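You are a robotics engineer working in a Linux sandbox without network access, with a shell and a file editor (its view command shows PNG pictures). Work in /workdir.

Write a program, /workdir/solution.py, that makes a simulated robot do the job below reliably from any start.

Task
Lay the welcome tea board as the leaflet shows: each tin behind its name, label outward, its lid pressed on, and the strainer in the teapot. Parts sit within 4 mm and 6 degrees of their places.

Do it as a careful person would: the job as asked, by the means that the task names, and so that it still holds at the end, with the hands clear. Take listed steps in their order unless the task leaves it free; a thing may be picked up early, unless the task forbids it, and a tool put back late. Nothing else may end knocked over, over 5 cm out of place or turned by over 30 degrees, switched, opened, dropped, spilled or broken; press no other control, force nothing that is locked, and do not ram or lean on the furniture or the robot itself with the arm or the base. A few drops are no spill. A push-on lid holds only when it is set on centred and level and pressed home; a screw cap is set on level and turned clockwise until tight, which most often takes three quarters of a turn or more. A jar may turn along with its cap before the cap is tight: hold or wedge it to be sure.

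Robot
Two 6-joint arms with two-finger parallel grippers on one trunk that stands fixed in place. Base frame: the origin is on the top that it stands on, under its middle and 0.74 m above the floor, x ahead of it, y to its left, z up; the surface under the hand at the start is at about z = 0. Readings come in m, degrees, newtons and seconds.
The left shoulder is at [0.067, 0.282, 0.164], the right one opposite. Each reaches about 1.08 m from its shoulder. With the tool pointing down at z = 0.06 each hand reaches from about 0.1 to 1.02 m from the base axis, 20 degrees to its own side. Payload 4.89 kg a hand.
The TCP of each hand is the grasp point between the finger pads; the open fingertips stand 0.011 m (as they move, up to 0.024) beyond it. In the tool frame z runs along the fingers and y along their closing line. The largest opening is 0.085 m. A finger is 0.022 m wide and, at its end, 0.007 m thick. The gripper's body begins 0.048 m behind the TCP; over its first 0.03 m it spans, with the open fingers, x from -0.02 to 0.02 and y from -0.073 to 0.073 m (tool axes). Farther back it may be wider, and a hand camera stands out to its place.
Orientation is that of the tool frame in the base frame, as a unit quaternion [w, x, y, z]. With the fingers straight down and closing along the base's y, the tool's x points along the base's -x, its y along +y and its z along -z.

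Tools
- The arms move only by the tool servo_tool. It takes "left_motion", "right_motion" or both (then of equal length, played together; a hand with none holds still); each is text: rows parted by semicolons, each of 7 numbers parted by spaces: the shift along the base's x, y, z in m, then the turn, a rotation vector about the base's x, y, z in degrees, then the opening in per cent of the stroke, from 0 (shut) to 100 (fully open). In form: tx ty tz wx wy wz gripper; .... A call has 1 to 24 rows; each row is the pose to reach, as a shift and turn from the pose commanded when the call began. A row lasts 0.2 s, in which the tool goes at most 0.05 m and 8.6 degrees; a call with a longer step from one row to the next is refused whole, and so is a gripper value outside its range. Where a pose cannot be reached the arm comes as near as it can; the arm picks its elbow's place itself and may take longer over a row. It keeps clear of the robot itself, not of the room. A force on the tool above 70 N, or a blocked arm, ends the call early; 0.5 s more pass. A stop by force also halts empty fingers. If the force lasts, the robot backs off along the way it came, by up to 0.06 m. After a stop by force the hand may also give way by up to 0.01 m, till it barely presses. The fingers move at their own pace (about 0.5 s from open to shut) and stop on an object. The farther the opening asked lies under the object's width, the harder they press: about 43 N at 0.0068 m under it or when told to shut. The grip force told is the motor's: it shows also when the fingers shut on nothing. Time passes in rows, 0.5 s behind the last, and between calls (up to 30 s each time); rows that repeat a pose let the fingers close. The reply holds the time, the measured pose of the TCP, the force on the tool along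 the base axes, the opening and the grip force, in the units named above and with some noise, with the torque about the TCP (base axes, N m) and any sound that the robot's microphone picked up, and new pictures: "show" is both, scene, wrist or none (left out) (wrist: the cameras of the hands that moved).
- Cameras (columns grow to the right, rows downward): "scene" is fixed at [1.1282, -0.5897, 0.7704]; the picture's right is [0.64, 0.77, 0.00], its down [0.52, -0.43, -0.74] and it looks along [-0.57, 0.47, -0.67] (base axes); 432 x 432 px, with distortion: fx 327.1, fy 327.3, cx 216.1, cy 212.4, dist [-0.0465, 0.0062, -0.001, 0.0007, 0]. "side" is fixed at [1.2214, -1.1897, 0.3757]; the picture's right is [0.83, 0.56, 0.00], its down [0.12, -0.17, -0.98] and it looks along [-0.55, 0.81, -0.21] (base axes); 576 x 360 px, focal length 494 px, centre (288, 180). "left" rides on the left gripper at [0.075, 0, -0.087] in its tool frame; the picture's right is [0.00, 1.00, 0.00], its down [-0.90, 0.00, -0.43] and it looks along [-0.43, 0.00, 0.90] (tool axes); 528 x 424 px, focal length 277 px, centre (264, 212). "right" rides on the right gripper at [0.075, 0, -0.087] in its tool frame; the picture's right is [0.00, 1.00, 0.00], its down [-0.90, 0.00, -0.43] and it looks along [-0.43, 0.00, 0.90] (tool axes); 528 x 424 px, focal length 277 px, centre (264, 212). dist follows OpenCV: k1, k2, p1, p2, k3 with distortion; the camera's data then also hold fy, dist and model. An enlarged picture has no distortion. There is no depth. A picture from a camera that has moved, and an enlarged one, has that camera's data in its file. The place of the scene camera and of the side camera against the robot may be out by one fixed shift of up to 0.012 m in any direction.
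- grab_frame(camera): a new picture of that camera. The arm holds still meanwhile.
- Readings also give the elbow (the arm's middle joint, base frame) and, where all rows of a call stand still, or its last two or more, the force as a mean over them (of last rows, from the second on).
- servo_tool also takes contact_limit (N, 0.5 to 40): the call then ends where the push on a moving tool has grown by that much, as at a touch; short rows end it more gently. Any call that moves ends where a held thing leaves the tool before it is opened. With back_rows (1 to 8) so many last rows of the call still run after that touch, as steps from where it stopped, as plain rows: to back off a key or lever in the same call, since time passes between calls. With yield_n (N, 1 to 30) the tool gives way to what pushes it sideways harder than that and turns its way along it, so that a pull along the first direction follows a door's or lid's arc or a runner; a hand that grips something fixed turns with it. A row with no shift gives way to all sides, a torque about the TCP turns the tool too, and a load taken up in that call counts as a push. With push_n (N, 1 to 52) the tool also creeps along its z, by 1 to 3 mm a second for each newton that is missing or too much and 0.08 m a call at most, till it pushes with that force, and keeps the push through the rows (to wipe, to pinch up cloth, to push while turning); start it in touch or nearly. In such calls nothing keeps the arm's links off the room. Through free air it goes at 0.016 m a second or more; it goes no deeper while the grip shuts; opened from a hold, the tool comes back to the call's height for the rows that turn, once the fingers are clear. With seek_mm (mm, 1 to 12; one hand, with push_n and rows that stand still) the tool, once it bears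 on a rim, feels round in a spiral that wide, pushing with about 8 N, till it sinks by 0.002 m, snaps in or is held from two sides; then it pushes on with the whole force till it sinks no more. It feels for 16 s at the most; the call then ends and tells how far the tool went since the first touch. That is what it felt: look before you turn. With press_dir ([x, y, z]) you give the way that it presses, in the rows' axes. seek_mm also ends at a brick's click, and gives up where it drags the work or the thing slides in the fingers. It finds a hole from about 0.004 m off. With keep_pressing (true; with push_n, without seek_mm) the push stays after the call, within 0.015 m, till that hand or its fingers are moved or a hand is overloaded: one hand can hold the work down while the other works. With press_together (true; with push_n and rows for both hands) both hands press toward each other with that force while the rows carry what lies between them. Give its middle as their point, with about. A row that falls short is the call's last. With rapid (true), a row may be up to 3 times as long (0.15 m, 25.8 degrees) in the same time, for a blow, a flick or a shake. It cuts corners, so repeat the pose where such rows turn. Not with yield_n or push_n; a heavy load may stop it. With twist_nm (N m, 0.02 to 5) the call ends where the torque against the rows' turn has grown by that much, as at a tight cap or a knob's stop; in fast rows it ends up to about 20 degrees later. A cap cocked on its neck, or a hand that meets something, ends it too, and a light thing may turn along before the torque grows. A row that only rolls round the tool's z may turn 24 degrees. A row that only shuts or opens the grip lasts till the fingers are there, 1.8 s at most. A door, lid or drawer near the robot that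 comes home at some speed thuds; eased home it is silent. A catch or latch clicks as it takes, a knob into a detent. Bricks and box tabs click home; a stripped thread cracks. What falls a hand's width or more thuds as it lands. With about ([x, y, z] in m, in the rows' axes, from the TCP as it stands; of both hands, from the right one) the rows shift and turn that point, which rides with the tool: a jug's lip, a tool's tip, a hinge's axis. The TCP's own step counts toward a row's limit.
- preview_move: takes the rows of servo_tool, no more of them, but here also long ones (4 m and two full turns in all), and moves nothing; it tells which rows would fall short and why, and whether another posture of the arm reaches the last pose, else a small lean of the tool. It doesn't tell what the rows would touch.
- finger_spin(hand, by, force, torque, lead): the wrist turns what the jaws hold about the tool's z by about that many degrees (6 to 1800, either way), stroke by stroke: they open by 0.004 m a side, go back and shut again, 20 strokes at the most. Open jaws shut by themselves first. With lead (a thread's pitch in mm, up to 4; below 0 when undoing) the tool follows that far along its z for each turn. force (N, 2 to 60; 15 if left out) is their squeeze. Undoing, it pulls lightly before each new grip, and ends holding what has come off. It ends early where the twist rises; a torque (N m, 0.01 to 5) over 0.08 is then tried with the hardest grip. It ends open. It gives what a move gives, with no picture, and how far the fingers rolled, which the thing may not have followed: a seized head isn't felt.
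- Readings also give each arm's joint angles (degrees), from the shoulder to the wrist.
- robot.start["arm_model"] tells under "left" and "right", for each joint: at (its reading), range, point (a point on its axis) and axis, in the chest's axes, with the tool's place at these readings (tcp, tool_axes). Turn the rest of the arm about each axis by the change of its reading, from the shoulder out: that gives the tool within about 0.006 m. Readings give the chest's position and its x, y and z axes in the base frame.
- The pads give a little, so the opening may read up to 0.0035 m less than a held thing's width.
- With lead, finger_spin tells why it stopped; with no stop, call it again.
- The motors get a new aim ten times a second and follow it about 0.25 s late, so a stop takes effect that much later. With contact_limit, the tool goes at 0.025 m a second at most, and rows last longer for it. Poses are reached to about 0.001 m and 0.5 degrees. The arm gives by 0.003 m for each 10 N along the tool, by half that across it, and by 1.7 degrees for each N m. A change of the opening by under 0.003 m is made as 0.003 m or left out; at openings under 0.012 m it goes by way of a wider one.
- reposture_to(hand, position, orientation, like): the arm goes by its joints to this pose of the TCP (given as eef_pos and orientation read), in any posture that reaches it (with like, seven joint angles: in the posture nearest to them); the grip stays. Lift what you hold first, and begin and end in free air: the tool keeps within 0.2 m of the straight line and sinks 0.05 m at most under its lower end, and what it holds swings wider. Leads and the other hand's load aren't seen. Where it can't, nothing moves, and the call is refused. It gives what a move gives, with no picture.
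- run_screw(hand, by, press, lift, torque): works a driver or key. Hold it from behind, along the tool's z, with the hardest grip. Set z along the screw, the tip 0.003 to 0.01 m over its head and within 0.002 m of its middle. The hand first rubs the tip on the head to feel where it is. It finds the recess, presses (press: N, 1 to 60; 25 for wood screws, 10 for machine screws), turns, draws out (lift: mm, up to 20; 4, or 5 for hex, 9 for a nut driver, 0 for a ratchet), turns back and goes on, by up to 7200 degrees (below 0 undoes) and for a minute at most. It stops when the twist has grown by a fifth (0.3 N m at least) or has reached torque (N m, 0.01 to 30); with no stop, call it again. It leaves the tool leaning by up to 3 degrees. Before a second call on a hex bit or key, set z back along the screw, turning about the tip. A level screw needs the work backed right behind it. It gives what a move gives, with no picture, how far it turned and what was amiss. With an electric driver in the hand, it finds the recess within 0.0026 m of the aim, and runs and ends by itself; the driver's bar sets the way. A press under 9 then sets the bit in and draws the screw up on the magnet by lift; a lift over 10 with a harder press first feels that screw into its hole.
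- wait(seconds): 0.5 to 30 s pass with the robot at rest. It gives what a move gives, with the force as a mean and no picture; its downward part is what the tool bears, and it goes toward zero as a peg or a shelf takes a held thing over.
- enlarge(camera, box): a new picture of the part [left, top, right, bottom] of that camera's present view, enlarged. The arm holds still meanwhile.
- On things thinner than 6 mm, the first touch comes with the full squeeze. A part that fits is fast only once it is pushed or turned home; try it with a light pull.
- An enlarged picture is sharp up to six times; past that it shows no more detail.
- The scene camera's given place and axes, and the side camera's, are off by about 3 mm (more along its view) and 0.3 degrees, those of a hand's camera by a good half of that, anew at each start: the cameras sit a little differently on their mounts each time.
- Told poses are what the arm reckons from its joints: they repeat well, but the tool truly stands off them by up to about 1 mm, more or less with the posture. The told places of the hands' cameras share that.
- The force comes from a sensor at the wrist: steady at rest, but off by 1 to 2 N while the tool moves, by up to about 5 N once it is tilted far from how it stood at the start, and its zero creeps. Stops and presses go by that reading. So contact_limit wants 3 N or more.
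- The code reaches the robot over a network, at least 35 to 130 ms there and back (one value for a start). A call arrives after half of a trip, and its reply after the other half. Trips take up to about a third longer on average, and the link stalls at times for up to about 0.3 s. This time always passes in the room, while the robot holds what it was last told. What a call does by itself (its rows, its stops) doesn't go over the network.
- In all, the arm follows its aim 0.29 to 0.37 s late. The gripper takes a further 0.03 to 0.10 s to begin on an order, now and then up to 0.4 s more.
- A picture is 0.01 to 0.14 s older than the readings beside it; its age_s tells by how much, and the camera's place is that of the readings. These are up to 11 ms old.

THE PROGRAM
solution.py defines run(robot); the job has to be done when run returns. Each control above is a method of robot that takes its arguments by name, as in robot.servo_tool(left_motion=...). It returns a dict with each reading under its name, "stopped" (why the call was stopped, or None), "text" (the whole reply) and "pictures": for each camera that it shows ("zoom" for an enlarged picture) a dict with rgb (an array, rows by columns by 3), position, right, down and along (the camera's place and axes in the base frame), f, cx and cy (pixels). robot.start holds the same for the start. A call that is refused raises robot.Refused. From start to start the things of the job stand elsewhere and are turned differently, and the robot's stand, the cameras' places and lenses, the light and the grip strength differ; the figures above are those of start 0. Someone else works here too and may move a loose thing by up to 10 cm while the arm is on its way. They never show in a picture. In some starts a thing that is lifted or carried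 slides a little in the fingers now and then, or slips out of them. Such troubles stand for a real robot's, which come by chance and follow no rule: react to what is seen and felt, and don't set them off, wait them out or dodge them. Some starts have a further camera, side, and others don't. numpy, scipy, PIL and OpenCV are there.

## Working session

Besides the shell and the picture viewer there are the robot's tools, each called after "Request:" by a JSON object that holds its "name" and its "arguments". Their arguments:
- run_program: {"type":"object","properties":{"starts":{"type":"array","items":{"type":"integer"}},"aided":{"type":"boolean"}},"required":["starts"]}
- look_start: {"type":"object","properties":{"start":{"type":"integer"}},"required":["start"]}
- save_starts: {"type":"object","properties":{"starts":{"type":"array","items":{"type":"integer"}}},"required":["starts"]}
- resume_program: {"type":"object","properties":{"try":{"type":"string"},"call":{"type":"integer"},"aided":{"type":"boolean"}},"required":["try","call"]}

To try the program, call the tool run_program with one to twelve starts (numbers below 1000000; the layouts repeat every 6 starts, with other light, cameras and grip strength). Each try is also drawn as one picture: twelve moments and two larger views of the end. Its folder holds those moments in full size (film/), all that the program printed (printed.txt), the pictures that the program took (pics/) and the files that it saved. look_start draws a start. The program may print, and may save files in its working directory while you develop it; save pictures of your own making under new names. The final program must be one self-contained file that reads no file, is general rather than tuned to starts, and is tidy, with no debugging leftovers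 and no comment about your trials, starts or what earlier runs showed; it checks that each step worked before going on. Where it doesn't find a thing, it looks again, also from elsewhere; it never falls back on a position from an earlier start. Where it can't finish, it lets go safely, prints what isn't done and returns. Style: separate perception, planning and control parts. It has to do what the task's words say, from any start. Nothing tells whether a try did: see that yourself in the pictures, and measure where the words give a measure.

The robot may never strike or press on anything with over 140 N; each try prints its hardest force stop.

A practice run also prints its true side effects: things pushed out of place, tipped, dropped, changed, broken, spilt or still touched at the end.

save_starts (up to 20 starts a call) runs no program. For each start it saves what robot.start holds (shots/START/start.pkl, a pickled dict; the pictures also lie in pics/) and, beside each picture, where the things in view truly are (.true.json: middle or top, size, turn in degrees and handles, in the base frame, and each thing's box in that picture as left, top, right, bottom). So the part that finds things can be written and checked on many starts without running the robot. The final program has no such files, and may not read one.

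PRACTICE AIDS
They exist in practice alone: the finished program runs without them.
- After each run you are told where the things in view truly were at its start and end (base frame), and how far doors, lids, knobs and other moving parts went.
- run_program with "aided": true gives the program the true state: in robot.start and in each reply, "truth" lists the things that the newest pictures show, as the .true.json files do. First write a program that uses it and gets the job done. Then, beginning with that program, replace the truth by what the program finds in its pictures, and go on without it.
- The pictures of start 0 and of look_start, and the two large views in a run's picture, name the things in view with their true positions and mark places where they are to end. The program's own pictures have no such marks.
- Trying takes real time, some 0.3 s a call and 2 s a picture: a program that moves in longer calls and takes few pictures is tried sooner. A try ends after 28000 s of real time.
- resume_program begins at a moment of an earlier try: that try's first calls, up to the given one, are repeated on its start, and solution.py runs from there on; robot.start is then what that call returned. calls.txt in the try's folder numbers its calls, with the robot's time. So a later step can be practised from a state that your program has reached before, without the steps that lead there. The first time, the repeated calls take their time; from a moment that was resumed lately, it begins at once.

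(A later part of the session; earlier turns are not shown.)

```bash
cd /workdir/my; cat build.sh; wc -l src/*.py; cat src/a_geometry.py src/b_catalogue.py
```

```text
#!/bin/bash
cd /workdir; case "$1" in final) cat my/src/[a-g]_*.py;; fault) cat my/src/[a-g]_*.py my/dbg.py my/fault.py;; *) cat my/src/[a-g]_*.py my/dbg.py;; esac > solution.py
python3 -c "import ast;ast.parse(open('/workdir/solution.py').read())" && wc -l solution.py
  170 src/a_geometry.py
  457 src/b_catalogue.py
  575 src/c_perception.py
  362 src/d_planning.py
  193 src/e_control.py
  132 src/f_looking.py
  284 src/g_job.py
 2173 total
"""Lay the welcome tea board with two arms, guided by the cameras on the hands.

Lengths are in millimetres and angles in degrees, in the robot's base frame unless said
otherwise. The file has these parts: geometry, catalogue, perception, planning, control,
looking around, and the job itself.
"""
import collections
import functools
import itertools
import math
from dataclasses import dataclass

import cv2
import numpy as np
from scipy.ndimage import maximum_filter
from scipy.spatial.transform import Rotation


# ======================================================================================
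# Geometry
# ======================================================================================

def turn(x=0.0, y=0.0, z=0.0):
    """The matrix of a rotation vector."""
    return Rotation.from_rotvec([x, y, z], degrees=True).as_matrix()


def turn_vector(matrix):
    return Rotation.from_matrix(matrix).as_rotvec(degrees=True)


def unit(vectors):
    return vectors / (np.linalg.norm(vectors, axis=-1, keepdims=True) + 1e-12)


def wrap(angle, period=360.0):
    return (angle + period / 2) % period - period / 2


class Pose:
    """A position p and an orientation R. Calling it maps points out of its frame."""

    def __init__(self, p=(0, 0, 0), R=None):
        self.p = np.array(p, float)
        self.R = np.eye(3) if R is None else R

    @classmethod
    def upright(cls, x, y, z, yaw=0.0):
        return cls((x, y, z), turn(z=yaw))

    def __call__(self, points):
        return np.asarray(points, float) @ self.R.T + self.p

    def __matmul__(self, other):
        return Pose(self(other.p), self.R @ other.R)

    def inverse(self):
        return Pose(-self.p @ self.R, self.R.T)

    def local(self, points):
        return (np.asarray(points, float) - self.p) @ self.R

    def shifted(self, offset):
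        return Pose(self.p + offset, self.R)

    def raised(self, height):
        return self.shifted((0, 0, height))

    def at_height(self, z):
        return self.raised(z - self.p[2])

    def nudged(self, frame, delta):
        """This pose after a shift (delta[:3]) and a turn (delta[3:]) given in another frame."""
        return frame @ Pose(delta[:3], turn(*delta[3:])) @ frame.inverse() @ self

    def spun(self, angle):
        """This pose turned about its own z."""
        return Pose(self.p, self.R @ turn(z=angle))

    def offset_to(self, other):
        """The distance and the angle between two poses."""
        return np.linalg.norm(other.p - self.p), np.linalg.norm(turn_vector(other.R @ self.R.T))

    @property
    def yaw(self):
        return math.degrees(math.atan2(-self.R[0, 1], self.R[1, 1]))

    @property
    def tilt(self):
        return math.degrees(math.acos(np.clip(self.R[2, 2], -1, 1)))


@dataclass
class Block:
    """A box whose edges along z are rounded; with full rounding it is a cylinder."""
    pose: Pose
    half: np.ndarray
    corner: float = 0.0

    def distance(self, points):
        q = np.abs(self.pose.local(points)) - self.half
        x, y, z = q[..., 0] + self.corner, q[..., 1] + self.corner, q[..., 2]
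        side = np.hypot(np.maximum(x, 0), np.maximum(y, 0)) + np.minimum(np.maximum(x, y), 0)
        side -= self.corner
        return np.hypot(np.maximum(side, 0), np.maximum(z, 0)) + np.minimum(np.maximum(side, z), 0)

    def carried_by(self, pose):
        return Block(pose @ self.pose, self.half, self.corner)

    def skin(self, spacing):
        """Points spread over the surface."""
        ticks = [np.linspace(-h, h, math.ceil(2 * h / spacing) + 1) for h in self.half]
        points = np.stack(np.meshgrid(*ticks), -1).reshape(-1, 3)
        points = points[np.isclose(np.abs(points), self.half).any(1)]
        core = np.clip(points[:, :2], self.corner - self.half[:2], self.half[:2] - self.corner)
        rim = points[:, :2] - core
        points[:, :2] = core + unit(rim) * np.abs(rim).max(1, keepdims=True)
        return self.pose(points)


def box(xs, ys, zs, corner=0.0):
    limits = np.array([xs, ys, zs], float)
    return Block(Pose(limits.mean(1)), np.ptp(limits, axis=1) / 2, corner)


def cylinder(radius, bottom, top):
    return box((-radius, radius), (-radius, radius), (bottom, top), radius)


def distance_to(blocks, points):
    """The distance from each point to the nearest block; negative inside one."""
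    nearest = np.full(np.shape(points)[:-1], np.inf)
    for block in blocks:
        nearest = np.minimum(nearest, block.distance(points))
    return nearest


def circle(radius, z, count=40, x=0.0, y=0.0):
    """Points on a level circle, and the tangents there."""
    angles = (np.arange(count) + 0.5) * 2 * np.pi / count
    cos, sin = np.cos(angles), np.sin(angles)
    return np.c_[x + radius * cos, y + radius * sin, np.full(count, z)], np.c_[-sin, cos, 0 * cos]


def line(a, b, count):
    """Points on a straight line, and the tangents there."""
    a, b = np.array(a, float), np.array(b, float)
    along = (np.arange(count)[:, None] + 0.5) / count
    return a + (b - a) * along, np.tile(unit(b - a), (count, 1))


def rectangle(x, y, z, half_x, half_y, spacing, corner=0.0):
    """Points on the straight sides of a level rectangle, and the tangents there."""
    dx, dy = half_x - corner, half_y - corner
    sides = []
    for s in (-1, 1):
        sides.append(line((x + s * half_x, y - dy, z), (x + s * half_x, y + dy, z),
                          math.ceil(2 * dy / spacing)))
        sides.append(line((x - dx, y + s * half_y, z), (x + dx, y + s * half_y, z),
                          math.ceil(2 * dx / spacing)))
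    return joined(sides)


def square_around(centre, half_x, half_y, heights=(0,)):
    return centre + np.array([(i * half_x, j * half_y, z)
                              for i in (-1, 1) for j in (-1, 1) for z in heights])


def joined(curves):
    return tuple(np.vstack([np.zeros((0, 3))] + [curve[i] for curve in curves]) for i in (0, 1))


# ======================================================================================
# Catalogue: the robot's measures, the shapes of the things and the leaflet's steps
# ======================================================================================

SIDES = {'left': 1, 'right': -1}
FULL_GAP = 85.0
POINTING_DOWN = np.diag([-1.0, 1.0, -1.0])
CAMERA_IN_TOOL = Pose((75, 0, -87), turn(y=-25.55) @ turn(z=90))
CAMERA_FOCAL, CAMERA_SIZE = 277.1, np.array([528, 424])


def attitude(yaw, pitch=0.0):
    """Fingers down and closing level; pitch leans the hand away from its camera."""
    return turn(z=yaw) @ turn(y=pitch) @ POINTING_DOWN


def fingertip(gap):
    """How far the fingertips stand beyond the TCP; the fingers swing on 57 mm links."""
    return 11 + 53 * (math.sqrt(1 - ((gap / 2 - 5.1) / 57) ** 2) - 0.755)


def finger_blocks(gap):
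    """The pad, its backing and the two links of each finger, in the tool frame."""
    def link(start, end, half_width, half_thickness):
        dy, dz = np.subtract(end, start)
        middle = Pose((0, *np.add(start, end) / 2), turn(x=math.degrees(math.atan2(-dy, dz))))
        return Block(middle, np.array([half_width, half_thickness, math.hypot(dy, dz) / 2 + 4]))

    tip, inner = fingertip(gap), gap / 2
    blocks = []
    for s in (-1, 1):
        blocks += [box((-11, 11), (s * inner, s * (inner + 7)), (tip - 38, tip)),
                   box((-8, 8), (s * inner, s * (inner + 14)), (tip - 46, tip - 6)),
                   link((s * (inner + 12), tip - 46), (s * (46 + gap / 5), -62), 14, 10),
                   link((s * (inner + 8), tip - 44), (s * 13, -77), 20, 6)]
    return blocks


HAND_BODY = [box((-20, 20), (-73, 73), (-78, -48)), cylinder(44, -150, -78),
             box((40, 100), (-25, 25), (-120, -78))]


class Shape:
    """A rigid thing: a turned profile of (radius, height), straight edges, rounded rods.

    sharp lists the profile's corners that show as rings from any side. bulk is the room that
    the thing takes up, and patch holds points at which its paint shows. The outline repeats
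    after a turn by period; that is 0 for a round thing. twist is how far it may turn unnoticed.
    """

    def __init__(self, bulk, profile=(), sharp=(), edges=(), rods=(), solid=(), patch=None,
                 paint=None, period=0):
        self.bulk, self.patch, self.paint = bulk, patch, paint
        self.period, self.twist = period, period / 24
        self.profile, self.sharp = np.array(profile, float).reshape(-1, 2), sharp
        self.edges, self.rods, self.solid = joined(edges), rods, solid
        self.height = max(block.pose.p[2] + block.half[2] for block in bulk)
        self.middle = np.array([0, 0, self.height / 2])
        self.section = np.zeros((640, 240), np.uint8)
        if len(profile):
            closed = np.vstack([self.profile, (-1, profile[-1][1]), (-1, profile[0][1])])
            cv2.fillPoly(self.section, [np.round(closed * 4 + (0, 8)).astype(np.int32)], 1)
            self.section = cv2.erode(self.section, np.ones((3, 3)))

    def skin(self):
        return np.vstack([block.skin(10) for block in self.bulk])

    def blocks_at(self, pose):
        return [block.carried_by(pose) for block in self.bulk]

    def resting(self, R, spot):
        """The pose in which the thing, turned by R, rests with its middle over a spot."""
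        pose = Pose(spot - R @ self.middle, R)
        return pose.raised(spot[2] - pose(self.skin)[:, 2].min())

    def tumbles(self):
        """A grid of the orientations, other than upright, in which the thing may come to rest."""
        step = min(15, 800 / self.height)
        rolls = range(0, self.period, 30) if self.period and len(self.profile) else [0]
        for tilt in range(15, 181, 15):
            count = max(1, round(360 * math.sin(math.radians(tilt)) / step))
            for azimuth, roll in itertools.product(np.arange(count) * 360 / count, rolls):
                yield turn(z=azimuth) @ turn(y=tilt) @ turn(z=roll)

    def contains(self, points):
        rows = np.clip(points[..., 2] * 4 + 8.5, 0, 639).astype(int)
        columns = np.clip(np.hypot(points[..., 0], points[..., 1]) * 4 + 0.5, 0, 239).astype(int)
        return (self.section[rows, columns] > 0) | (distance_to(self.solid, points) < -0.2)

    def in_sight(self, points, eye):
        depths = np.r_[0.8, 1.5, 2.5, 4:20:2, 20:130:6]
        rays = points[:, None] + unit(eye - points)[:, None] * depths[:, None]
        return ~self.contains(rays).any(1)

    def outline(self, eye):
        """The edge points that an eye sees, and their tangents, in the thing's own frame."""
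        curves = [self.edges] + self._rings(eye) + self._flanks(eye)
        for a, b, radius in self.rods:
            points, tangents = line(a, b, math.ceil(math.dist(a, b) / 4))
            across = unit(np.cross(tangents, eye - points)) * radius
            for edge in (points + across, points - across):
                free = ~self.contains(edge - 3 * unit(eye - edge))
                curves.append((edge[free], tangents[free]))
        points, tangents = joined(curves)
        seen = self.in_sight(points, eye)
        return points[seen], tangents[seen]

    def _rings(self, eye):
        rings = []
        for i, (radius, z) in enumerate(self.profile):
            points, tangents = circle(radius, z, 16 + round(radius))
            if i in self.sharp:
                rings.append((points, tangents))
            elif 0 < i < len(self.profile) - 1:
                sight = eye - points
                outward = (sight[:, :2] * points[:, :2]).sum(1) / radius
                below, above = (dz * outward - dr * sight[:, 2]
                                for dr, dz in np.diff(self.profile[i - 1:i + 2], axis=0))
                rings.append((points[below * above < 0], tangents[below * above < 0]))
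        return rings

    def _flanks(self, eye):
        flanks = []
        for (r0, z0), (r1, z1) in zip(self.profile, self.profile[1:]):
            if z1 - z0 < 3:
                continue
            slope = (r1 - r0) / (z1 - z0)
            cos = (r0 + slope * (eye[2] - z0)) / (math.hypot(eye[0], eye[1]) + 1e-9)
            if abs(cos) >= 1:
                continue
            for s in (-1, 1):
                angle = math.atan2(eye[1], eye[0]) + s * math.acos(cos)
                x, y = math.cos(angle), math.sin(angle)
                flanks.append(line((r0 * x, r0 * y, z0), (r1 * x, r1 * y, z1),
                                   math.ceil((z1 - z0) / 4)))
        return flanks


def chain(points, radius):
    return [(a, b, radius) for a, b in zip(points, points[1:])]


def box_edges(half_x, half_y, bottom, top, spacing):
    uprights = [line((x, y, bottom), (x, y, top), math.ceil((top - bottom) / spacing))
                for x in (-half_x, half_x) for y in (-half_y, half_y)]
    return uprights + [rectangle(0, 0, z, half_x, half_y, spacing) for z in (bottom, top)]


def tin_shape(paint):
    half, shoulder, rounding = 24.0, 60.0, 3.6
    core, low, high = half - rounding, rounding, shoulder - rounding
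    flat = half - 0.4 * rounding
    corners = [(core, core), (core, -core), (-core, -core), (-core, core), (core, core)]
    rods = [((x, y, low), (x, y, high), rounding) for x, y in corners[:4]]
    for z in (low, high):
        rods += chain([(x, y, z) for x, y in corners], rounding)
    return Shape(
        bulk=[box((-half, half), (-half, half), (0, shoulder), rounding),
              cylinder(17, shoulder, 69)],
        profile=[(16.5, shoulder), (16.5, 67.5), (15, 69)], sharp=(1, 2), rods=rods,
        solid=[box((-half, half), (-half, half), (low, high), rounding),
               box((-flat, flat), (-flat, flat), (0.5, shoulder - 0.5), rounding)],
        patch=rectangle(0, 0, shoulder - 3, 20, 20, 8)[0], paint=paint, period=90)


class SpoonShape(Shape):
    """A flat handle with an oval bowl at its top."""
    BOWL_CENTRE, BOWL_RADII = np.array([0, 0, 94]), np.array([2.5, 11.5, 18])

    def __init__(self):
        edges = [line((x, y, 3), (x, y, 72), 16) for x in (-1.2, 1.2) for y in (-4.4, 4.4)]
        edges += [line((-1, y, 0), (1, y, 0), 8) for y in (-2.8, 2.8)]
        super().__init__(
            bulk=[box((-2, 2), (-5, 5), (0, 74)), box((-4, 4), (-12, 12), (74, 112))], edges=edges,
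            solid=[box((-1.2, 1.2), (-4.4, 4.4), (3, 74)), box((-1.2, 1.2), (-2.8, 2.8), (0, 3))],
            period=180)

    def contains(self, points):
        in_bowl = np.linalg.norm((points - self.BOWL_CENTRE) / self.BOWL_RADII, axis=-1) < 0.95
        return in_bowl | super().contains(points)

    def _rings(self, eye):
        sight = unit((eye - self.BOWL_CENTRE) / self.BOWL_RADII)
        stretch = np.linalg.svd(sight[None])[2][[1, 2, 0]] * self.BOWL_RADII
        points, tangents = circle(1, 0, 40)
        return [(points @ stretch + self.BOWL_CENTRE, unit(tangents @ stretch))]


def knob_lid_shape(radius, plug, paint):
    return Shape(
        bulk=[cylinder(radius, 0, 10), cylinder(9, 10, 31)],
        profile=[(plug - 2, 0), (plug, 2), (plug, 7), (radius, 7), (radius, 9), (4.8, 13.3),
                 (4.8, 17.5), (8.8, 18.5), (8.8, 28.3), (6, 31)], sharp=(4, 8, 9),
        patch=circle(radius - 6, 10, 20)[0], paint=paint)


BOTTLE = Shape(
    bulk=[cylinder(25, 0, 105), cylinder(17, 105, 140)],
    profile=[(22, 0), (25, 3), (25.2, 29), (25.2, 33), (25.2, 66), (25.2, 70), (24.8, 88),
             (21, 100), (10, 120), (13.7, 122), (13.7, 139), (13.2, 140)], sharp=(2, 3, 4, 5, 11),
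    patch=circle(8, 134, 12)[0], paint='blue')
TINS = {paint: tin_shape(paint) for paint in ('green', 'red', 'blue')}
TIN_LID = Shape(
    bulk=[cylinder(20, 0, 14)], profile=[(20, 0), (20, 12.4), (18.5, 14)], sharp=(0, 1, 2),
    patch=circle(11, 11, 16)[0], paint='gold')
TEAPOT = Shape(
    bulk=[cylinder(47, 0, 62), cylinder(39, 62, 70), cylinder(28, 70, 82),
          box((-5, 5), (-81, -40), (24, 66)), box((-6, 6), (40, 77), (32, 75))],
    profile=[(32, 0), (33.7, 2), (33.7, 14), (43, 26), (47, 32.5), (46.5, 51), (42.5, 60.5),
             (27, 74.5), (27, 82), (23.7, 81.8), (23.7, 74), (42, 48), (30, 4)], sharp=(7, 8, 9),
    rods=chain([(0, -44, 58), (0, -65, 61), (0, -73, 57), (0, -76, 48), (0, -76, 38), (0, -72, 31),
                (0, -64, 29.5), (0, -46, 29.5)], 4.6)
    + chain([(0, 47, 39), (0, 63, 48), (0, 71.5, 72.5)], 5.4),
    patch=circle(36, 67, 24)[0], paint='teal', period=360)
STRAINER = Shape(
    bulk=[cylinder(23, 0, 41), cylinder(29, 41, 51)],
    profile=[(18.5, 0), (22.8, 4.5), (22.8, 41), (29, 41), (29, 51), (21, 51), (20, 50), (20, 4)],
    sharp=(3, 4, 5, 6), patch=circle(25, 48, 20)[0], paint='pale')
JAR = Shape(
    bulk=[cylinder(25, 0, 46)],
    profile=[(23.5, 0), (25, 1.5), (25, 46), (22, 45.6), (22, 4)], sharp=(2, 3),
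    patch=circle(23.5, 42, 20)[0], paint='gold')
CUP = Shape(
    bulk=[cylinder(27.5, 0, 52)],
    profile=[(19.5, 0), (21, 1.5), (21, 12.5), (27.5, 25), (27.5, 51.7), (24.6, 51.7), (24.6, 26),
             (18, 14), (18, 4)], sharp=(4, 5), patch=circle(26, 48, 20)[0], paint='pale')
JAR_LID = knob_lid_shape(25, 21, 'gold')
TEAPOT_LID = knob_lid_shape(28, 19, 'teal')
SPOON = SpoonShape()
SPOON_HOLDER = Shape(
    bulk=[box((-12, 12), (-50, 50), (0, 31.5))], solid=[box((-12, 12), (-50, 50), (0, 31.5))],
    edges=box_edges(12, 50, 0, 31.5, 5) + [rectangle(0, y, 31.5, 3.4, 6.7, 3) for y in (-32, 32)],
    patch=rectangle(0, 0, 31.5, 8, 20, 6)[0], paint='wood', period=180)
HOLDER_SLOTS = [Pose((0, y, 2)) for y in (-32, 32)]
TIN_LABEL = np.array([(24, y, z) for y in range(-16, 17, 4) for z in range(18, 43, 4)], float)

TABLE_TOP, TRAY_FLOOR, TRAY_RIM = 0.0, 6.0, 13.0
TRAY_AREA = box((-156, 156), (-116, 116), (-500, 500), 12)
TRAY = Shape(
    bulk=[box((s * 149, s * 156), (-116, 116), (0, TRAY_RIM)) for s in (-1, 1)]
    + [box((-156, 156), (s * 109, s * 116), (0, TRAY_RIM)) for s in (-1, 1)],
    edges=[rectangle(0, 0, 12, 156, 116, 8, 14)], period=180)

# The board's frame: x toward the guest, y along the board, the origin under its middle.
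BOARD_TOP, RECESS_FLOOR, CHAMFER = 22.0, 10.0, 1.5
BOTTLE_PLACES = [(-80, -75), (-80, -155)]
TIN_PLACES = [(-80, 20), (-80, 90), (-80, 160)]
TEAPOT_PLACE, JAR_PLACE = (60, -110), (78, 160)
CUP_PLACES = [(78, 25), (78, 92)]
SPOON_PLACES = [(12, 125), (12, 55)]
NAME_PLATE_X, REST_TOP, SLOT_FLOOR = -42, 54.0, 24.0


class BoardShape(Shape):
    """The board with its recesses, name plates and spoon rest."""

    def __init__(self):
        rounds = [(*place, 25.8) for place in BOTTLE_PLACES + [JAR_PLACE]]
        rounds += [(*place, 21.9) for place in CUP_PLACES] + [(*TEAPOT_PLACE, 34.6)]
        levels = [(BOARD_TOP, CHAMFER), (BOARD_TOP - CHAMFER, 0), (RECESS_FLOOR, 0)]
        edges = [rectangle(0, 0, BOARD_TOP, 125, 200, 10, 5)]
        self.hollows = []
        for z, wider in levels:
            edges += [circle(r + wider, z, 24, x, y) for x, y, r in rounds]
            edges += [rectangle(x, y, z, 24.7 + wider, 24.7 + wider, 9, 4) for x, y in TIN_PLACES]
        for x, y, r, corner in ([(x, y, r, r) for x, y, r in rounds]
                                + [(x, y, 24.7, 0) for x, y in TIN_PLACES]):
            self.hollows.append(box((x - r, x + r), (y - r, y + r), (0, 50), corner))
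        edges += [rectangle(NAME_PLATE_X, y, BOARD_TOP + 0.2, 6.9, 25.9, 7, 1)
                  for _, y in TIN_PLACES]
        edges += [rectangle(12, 90, REST_TOP, 12, 50, 6, 1)]
        edges += [rectangle(x, y, REST_TOP, 3.6, 6.7, 4, 1) for x, y in SPOON_PLACES]
        rest = box((0, 24), (40, 140), (BOARD_TOP, REST_TOP))
        super().__init__(bulk=[box((-125, 125), (-200, 200), (0, BOARD_TOP)), rest], edges=edges,
                         solid=[rest], patch=rectangle(0, 0, BOARD_TOP, 117, 192, 30)[0],
                         paint='wood', period=360)

    def contains(self, points):
        inside = super().contains(points)
        low = points[..., 2] < BOARD_TOP - 0.2
        flare = np.clip(points[low][:, 2] - BOARD_TOP + CHAMFER, 0, None)
        inside[low] = distance_to(self.hollows, points[low]) > flare + 0.1
        return inside


BOARD = BoardShape()

# The leaflet stands loose behind the board and leans on a prop; its origin is under its low edge.
CARD = Pose((0, 0, 2), turn(y=-30))
CARD_HALF_WIDTH, CARD_HEIGHT = 212.5, 302.0
CARD_CORNERS = CARD([(0, -CARD_HALF_WIDTH, 0), (0, CARD_HALF_WIDTH, 0),
                     (0, CARD_HALF_WIDTH, CARD_HEIGHT), (0, -CARD_HALF_WIDTH, CARD_HEIGHT)])
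LEAFLET = Shape(
    bulk=[box((-3, 0), (-CARD_HALF_WIDTH, CARD_HALF_WIDTH), (0, CARD_HEIGHT)).carried_by(CARD),
          box((-2, 2), (-130, 130), (0, 227)).carried_by(Pose((-187, 0, 0), turn(y=15))),
          box((-188, 0), (-CARD_HALF_WIDTH, CARD_HALF_WIDTH), (0, 6))],
    edges=[line(CARD_CORNERS[i - 1], CARD_CORNERS[i], 30) for i in range(4)], period=360)

# The furniture of the work place.
TABLE = box((-500, 715), (-1000, 538), (-100, TABLE_TOP))
SIDE_WALL = box((-500, 1500), (538, 900), (-100, 1500))
PILLAR = box((-500, 224), (-1000, -610), (-100, 1500))
BACK_WALL = box((-600, -235), (-1000, 900), (-100, 1500))
RACKS = box((310, 600), (-1000, -660), (TABLE_TOP, 130))
WALLS = [SIDE_WALL, PILLAR, BACK_WALL]


@dataclass(frozen=True, eq=False)
class Grip:
    """A way to hold a shape.

    width is the gap of the pads on it, tips the fingertips' height above its base and slack the
    room on each side of the open fingers. yaws lists the hand's yaws against the shape. Pads on
    flat faces square the shape up. weight is the most that the shape weighs, in N.
    """
    shape: Shape
    width: float
    tips: float
    slack: float
    yaws: tuple = tuple(range(0, 360, 15))
    flat: bool = False
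    weight: float = 0.8

    @property
    def opening(self):
        return self.width + 2 * self.slack

    @property
    def overlap(self):
        """How far the shape may slide down before it leaves the fingers."""
        return self.shape.height - self.tips

    @property
    def twist(self):
        """How far the shape may turn in the fingers."""
        return 0 if self.flat else self.shape.twist


TIN_NAMES = {'green': 'sencha tin', 'red': 'breakfast tin', 'blue': 'jasmine tin'}
GRIPS = {
    'bottle': Grip(BOTTLE, 27.4, 118, 10, weight=3),
    **{TIN_NAMES[paint]: Grip(shape, 48, 30, 6, (0, 90, 180, 270), flat=True)
       for paint, shape in TINS.items()},
    'tin lid': Grip(TIN_LID, 40, 5, 4),
    'teapot': Grip(TEAPOT, 54, 74.5, 7, (90, 270), weight=3.5),
    'strainer': Grip(STRAINER, 58, 38, 7),
    'cup': Grip(CUP, 55, 35, 6),
    'sugar jar': Grip(JAR, 50, 26, 6),
    'jar lid': Grip(JAR_LID, 17.6, 15.5, 8),
    'teapot lid': Grip(TEAPOT_LID, 17.6, 15.5, 8),
    'spoon': Grip(SPOON, 4.5, 62, 9, (90, 270), flat=True, weight=0.2)}
GRIPS_WHEN_FALLEN = {
    'bottle': [GRIPS['bottle'], Grip(BOTTLE, 50, 52, 7, weight=3)],
    'spoon': [Grip(SPOON, 8.8, 42, 6, (0, 180), flat=True, weight=0.2)]}


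@dataclass(eq=False)
class Thing:
    """Something on the table. seat is its pose on the thing that carries it, None if unknown."""
    name: str
    shape: Shape
    seat: Pose = None
    carrier: 'Thing' = None
    last_seen: np.ndarray = None

    @property
    def pose(self):
        return self.carrier.pose @ self.seat if self.carrier else self.seat

    @property
    def middle(self):
        return self.pose(self.shape.middle)

    def seen_at(self, pose):
        self.seat = self.carrier.pose.inverse() @ pose if self.carrier else pose

    def put(self, pose, carrier=None):
        self.carrier = carrier
        self.seen_at(pose)

    def blocks(self):
        return self.shape.blocks_at(self.pose) if self.seat else []

    def corners(self, margin):
        """Points that enclose the thing with a margin."""
        return np.vstack([Block(block.pose, block.half + margin).skin(1000)
                          for block in self.blocks()])


@dataclass(eq=False)
class Part(Thing):
    """A part to be laid at place on support. It sinks in by entry, and may have to snap on."""
    support: Thing = None
    place: Pose = None
    entry: float = 0.0
    snaps: bool = False
    snapped: bool = False
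    label_seen: bool = False

    @property
    def goal(self):
        return self.support.pose @ self.place

    @property
    def fallen(self):
        return self.pose.tilt > 40

    @property
    def grips(self):
        usual = [GRIPS[self.name]]
        return GRIPS_WHEN_FALLEN.get(self.name, usual) if self.fallen else usual

    @property
    def facing_known(self):
        return self.label_seen or self.shape not in TINS.values()

    @property
    def spins(self):
        """The turns about its axis that leave the part as good in its place."""
        return (0, 180) if self.shape is SPOON else (0,) if self.shape.period else range(0, 360, 15)

    @property
    def in_place(self):
        if not (self.seat and self.support.seat and self.facing_known):
            return False
        off = self.goal.inverse() @ self.pose
        yaw = min(abs(wrap(off.yaw - spin)) for spin in self.spins) if self.shape.period else 0
        return np.linalg.norm(off.p) < 4 and max(off.tilt, yaw) < 6

    @property
    def laid(self):
        return self.in_place and (self.snapped or not self.snaps)


def leaflet_steps(board, plate_paints):
    """The parts in the leaflet's order; plate_paints tells which name stands before each tin."""
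    def part(name, support, place, entry, snaps=False):
        return Part(name, GRIPS[name].shape, support=support, place=Pose(place), entry=entry,
                    snaps=snaps)

    def in_recess(name, place):
        return part(name, board, (*place, RECESS_FLOOR), BOARD_TOP - RECESS_FLOOR)

    bottles = [in_recess('bottle', place) for place in BOTTLE_PLACES]
    tins = [in_recess(TIN_NAMES[paint], place) for paint, place in zip(plate_paints, TIN_PLACES)]
    tin_lids = [part('tin lid', tin, (0, 0, 60), 9, snaps=True) for tin in tins]
    teapot = in_recess('teapot', TEAPOT_PLACE)
    strainer = part('strainer', teapot, (0, 0, 39.5), 42.5)
    jar = in_recess('sugar jar', JAR_PLACE)
    cups = [in_recess('cup', place) for place in CUP_PLACES]
    lids = [part('jar lid', jar, (0, 0, 39), 7), part('teapot lid', strainer, (0, 0, 44), 7)]
    spoons = [part('spoon', board, (*place, SLOT_FLOOR), REST_TOP - SLOT_FLOOR)
              for place in SPOON_PLACES]
    return bottles + tins + tin_lids + [teapot, strainer] + cups + [jar] + lids + spoons
```

```bash
cd /workdir/my; cat src/g_job.py
```

```text
# ======================================================================================
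# The job
# ======================================================================================

class Handler:
    """Takes a part, carries it and sets it down, checking each step by sight or by touch."""
    SIDESTEPS = [(0, 0), (0, 0), (2, 0), (-2, 0), (0, 2), (0, -2)]

    def __init__(self, mover, lookout, scene):
        self.mover, self.lookout, self.scene = mover, lookout, scene

    def move(self, part):
        """Bring a part to its place, or else make the move that lets it be taken better."""
        arm, transfer = self.approach(part)
        self.pick_up(arm, transfer)
        if transfer.carrier is None:
            self.put_down(arm, transfer.target)
        else:
            self.set_in_place(arm, transfer)
        if transfer.carrier is None or not looks_down(arm.pose):
            self.lookout.examine(transfer.part)
        else:
            self.inspect(arm, transfer.part)

    def approach(self, part):
        """Bring an open hand over a part, and plan anew if the part has shifted meanwhile."""
        scene = self.scene
        for _ in range(3):
            transfer = plan_transfer(scene, part)
            arm, taken = self.mover.use(transfer.side), transfer.part
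            arm.opening = transfer.grip.opening
            self.mover.travel(arm, transfer.tool_over(taken.pose))
            watched = scene.holder if taken.carrier is scene.holder else taken
            if not scene.confirm(watched, [arm.look(watched.corners(22))], (12, 12, 0, 0, 0, 8),
                                 0.22 if taken.fallen else 0.35):
                scene.lose(watched)
                raise Trouble(f'the {taken.name} is not where it was')
            if math.dist(transfer.origin.p, taken.pose.p) < 5:
                return arm, transfer
        raise Trouble(f'the {part.name} does not keep still')

    def pick_up(self, arm, transfer):
        part, grip = transfer.part, transfer.grip
        grasp = transfer.tool_for(part.pose)
        arm.settle(transfer.tool_over(part.pose))
        if arm.feel(grasp, 6) and math.dist(arm.pose.p, grasp.p) > 4:
            raise Trouble(f'the fingers met something at the {part.name}')
        unladen = arm.weigh()
        arm.grip()
        if not max(grip.width - 4.5, grip.width / 2) < arm.gap < grip.width + 2.5:
            raise Trouble(f'the fingers closed to {arm.gap:.0f} mm on the {part.name}')
        pose = (arm.pose @ transfer.hold).at_height(part.pose.p[2])
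        if part.shape is not SPOON and not part.fallen:
            match = locate_gripped(grip, arm.look(part.corners(12)), pose, self.scene.blocks(part))
            if match.support < 0.25:
                raise Trouble(f'the {part.name} is not between the fingers')
            pose = match.pose
        transfer.hold = arm.pose.inverse() @ pose
        arm.load, part.snapped = transfer, False
        arm.feel(arm.pose.raised(35 if part.shape is SPOON else 15), 20)
        if arm.weigh() - unladen > grip.weight + 1.5:
            arm.feel(grasp, 10)
            self.release(arm, pose)
            raise Trouble(f'something else comes up with the {part.name}')

    def set_in_place(self, arm, transfer):
        """Lower the part into its place by feel; where it sits on a rim, lift it and aim again."""
        part = transfer.part
        depth, allowance = (3, 1.5) if part.snaps else (-12, part.entry / 2)

        def tool_at(height, aside=(0, 0)):
            tool = transfer.tool_for(transfer.target)
            return tool.shifted(turn(z=tool.yaw) @ (*aside, height))

        for aside in self.SIDESTEPS:
            self.mover.travel(arm, tool_at(part.entry + max(30, transfer.grip.overlap)))
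            if looks_down(arm.pose) and not self.take_aim(arm, transfer):
                continue
            above = tool_at(part.entry + 6, aside)
            if arm.feel(above, 6):
                continue
            arm.settle(above)
            arm.feel(tool_at(depth, aside), 7, gentle=part.entry + 6 - depth)
            if arm.pose.p[2] - tool_at(max(depth, 0)).p[2] < allowance:
                self.release(arm, transfer.target, transfer.carrier)
                return
        raise Trouble(f'the {part.name} does not go into its place')

    def take_aim(self, arm, transfer):
        """Measure the place and the part in the fingers; False if the hand had to go and look."""
        scene, part = self.scene, transfer.part
        view = self.lookout.follow_board(arm)
        if view is None:
            return False
        if part.support is not scene.board:
            if not scene.confirm(part.support, [view], (4, 4, 0, 0, 0, 3)):
                scene.lose(part.support)
                raise Trouble(f'the {part.support.name} is not where it was')
        corners = part.corners(8)
        view = arm.look(np.vstack([corners, corners - (0, 0, transfer.grip.overlap)]))
        match = locate_held(transfer.grip, view, transfer.hold)
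        if match.support < (0.15 if part.shape is SPOON else 0.25):
            raise Trouble(f'the {part.name} is not to be seen in the hand')
        transfer.hold = view.tool.inverse() @ match.pose
        return True

    def put_down(self, arm, pose):
        """Carry the load over a pose, if that can be done, and lower it until it bears."""
        transfer = arm.load
        height = max(30, transfer.grip.overlap)
        try:
            self.mover.travel(arm, transfer.tool_for(pose).raised(height))
        except Trouble:
            if arm.load is None:
                raise
        part = transfer.part
        drop = part.pose(part.shape.skin)[:, 2].min() - self.scene.level(part.middle) + 10
        arm.feel(arm.pose.raised(-drop), 5, gentle=40)
        self.release(arm, part.shape.resting(part.pose.R, self.scene.ground(part.middle)))

    @staticmethod
    def release(arm, pose, carrier=None):
        transfer = arm.load
        transfer.part.put(pose, carrier)
        arm.let_go()
        arm.move(arm.pose.at_height(transfer.tool_over(pose).p[2]))

    def inspect(self, arm, part):
        self.lookout.follow_board(arm)
        spans = (5, 5, 4, 0, 0, part.shape.twist)
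        if not self.scene.confirm(part, [arm.look(part.corners(20))], spans):
            self.lookout.examine(part)

    def press_home(self, lid):
        """Press on the lid's middle with shut fingers until it is heard to snap."""
        arm = self.mover.active
        top = lid.pose((0, 0, lid.shape.height))
        touching = Pose(top + (0, 0, fingertip(0)), attitude(arm.pose.yaw))
        arm.opening = 0.0
        self.mover.travel(arm, touching.raised(20))
        for force in (30, 42):
            if not lid.snapped:
                arm.feel(touching.raised(-3), 3, gentle=15)
                arm.press(force)
                lid.snapped = arm.link.heard('snap')
        arm.opening = GRIPS[lid.name].opening
        arm.move(touching.raised(25))
        if not lid.snapped:
            raise Trouble(f'the {lid.name} was not heard to snap on')


class Job:
    """Works through the leaflet's steps, always on the first one that is not done."""
    PASSES, EFFORTS, SEARCHES = 2, 6, 5
    BETWEEN_THE_ARMS = -3
    UNSEEN_THINGS = [box((330, 750), (-600, 500), (0, 150))]

    def __init__(self, robot):
        self.scene = Scene()
        self.mover = Mover(robot, self.scene)
        self.lookout = Lookout(self.mover, self.scene)
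        self.handler = Handler(self.mover, self.lookout, self.scene)
        self.efforts, self.searches = collections.Counter(), collections.Counter()
        self.leaflet_home = None

    def prepare(self):
        """The upper arms would meet the leaflet, unless it stands between them for the time."""
        self.lookout.find_leaflet(self.mover.arms['right'])
        self.leaflet_home = self.scene.leaflet.pose.p[1]
        self.slide_leaflet(self.BETWEEN_THE_ARMS, self.UNSEEN_THINGS)
        self.lookout.take_stock()

    def slide_leaflet(self, y, blocks):
        leaflet = self.scene.leaflet
        for _ in range(4):
            shift = (y - leaflet.pose.p[1]) / leaflet.pose.R[1, 1]
            if abs(shift) < 10:
                return
            side = 'right' if shift > 0 else 'left'
            arm = self.mover.use(side, LEAFLET.blocks_at(leaflet.pose @ Pose((0, shift, 0))))
            start = Pose((470, SIDES[side] * 140, 350), attitude(0, 20))
            way_in, pushed, way_out = plan_leaflet_push(side, start, leaflet.pose, abs(shift),
                                                        WALLS + blocks)
            self.mover.travel(arm, start)
            arm.opening = 0.0
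            arm.move(way_in[0])
            if not arm.feel(way_in[1], 6):
                arm.feel(pushed, 15)
            arm.move(*(pose.shifted(arm.pose.p - pushed.p) for pose in way_out), start)
            arm.opening = FULL_GAP
            self.lookout.find_leaflet(arm)
        raise Trouble('the leaflet does not slide')

    def lay_board(self):
        for _ in range(self.PASSES):
            if self.next_part():
                self.lay_parts()
                self.attempt(self.lookout.review)
                self.efforts.clear()

    def next_part(self):
        return next((part for part in self.scene.parts
                     if not part.laid and self.efforts[part] < self.EFFORTS
                     and (part.support is self.scene.board or part.support.laid)), None)

    def lay_parts(self):
        while part := self.next_part():
            self.efforts[part] += 1
            if not self.attempt(self.advance, part):
                self.attempt(self.recover, part)

    def attempt(self, step, *arguments):
        """Take a step; False if it ran into trouble."""
        try:
            step(*arguments)
        except Trouble as trouble:
            print(f'trouble: {trouble}')
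            if isinstance(trouble, Slipped):
                self.scene.lose(trouble.part)
            return False
        return True

    def advance(self, part):
        """Do what a part needs next. No part is carried while another's place is unknown."""
        for thing in self.scene.missing():
            if thing.seat is None and self.searches[thing] < self.SEARCHES:
                self.searches[thing] += 1
                if not self.lookout.search(thing):
                    self.searches[thing] += 2
        if part.support.seat is None:
            return
        take_nearest(part, self.scene.parts)
        if part.carrier is part.support and not part.in_place:
            self.lookout.examine(part)
        if part.seat is None:
            return
        if not part.facing_known and not part.fallen:
            self.lookout.read_label(part)
        if not part.in_place:
            self.handler.move(part)
        if part.in_place and not part.laid:
            self.handler.press_home(part)

    def recover(self, part):
        self.free_hands()
        self.lookout.find_board(self.mover.active)
        if part.seat:
            self.lookout.examine(part)

    def free_hands(self):
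        for arm in self.mover.arms.values():
            if arm.load:
                self.attempt(self.handler.put_down, arm, arm.load.origin)
            if arm.gripping:
                arm.let_go()

    def restore_leaflet(self):
        if self.leaflet_home is not None:
            arm = self.mover.active or self.mover.arms['right']
            self.mover.park(arm)
            self.lookout.find_leaflet(arm)
            known = self.scene.blocks(self.scene.leaflet)
            self.slide_leaflet(self.leaflet_home, known if self.scene.parts else self.UNSEEN_THINGS)

    def carry_out(self):
        """Gives what is not done."""
        if self.attempt(self.prepare):
            self.lay_board()
        self.attempt(self.free_hands)
        undone = [f'laying the {part.name}' for part in self.scene.parts if not part.laid]
        if not self.scene.parts:
            undone.append('laying the board')
        if not self.attempt(self.restore_leaflet):
            undone.append('putting the leaflet back')
        for arm in self.mover.arms.values():
            self.attempt(self.mover.park, arm)
        return undone


def run(robot):
    undone = Job(robot).carry_out()
    print('not done: ' + ', '.join(undone) if undone else 'the tea board is laid')
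```

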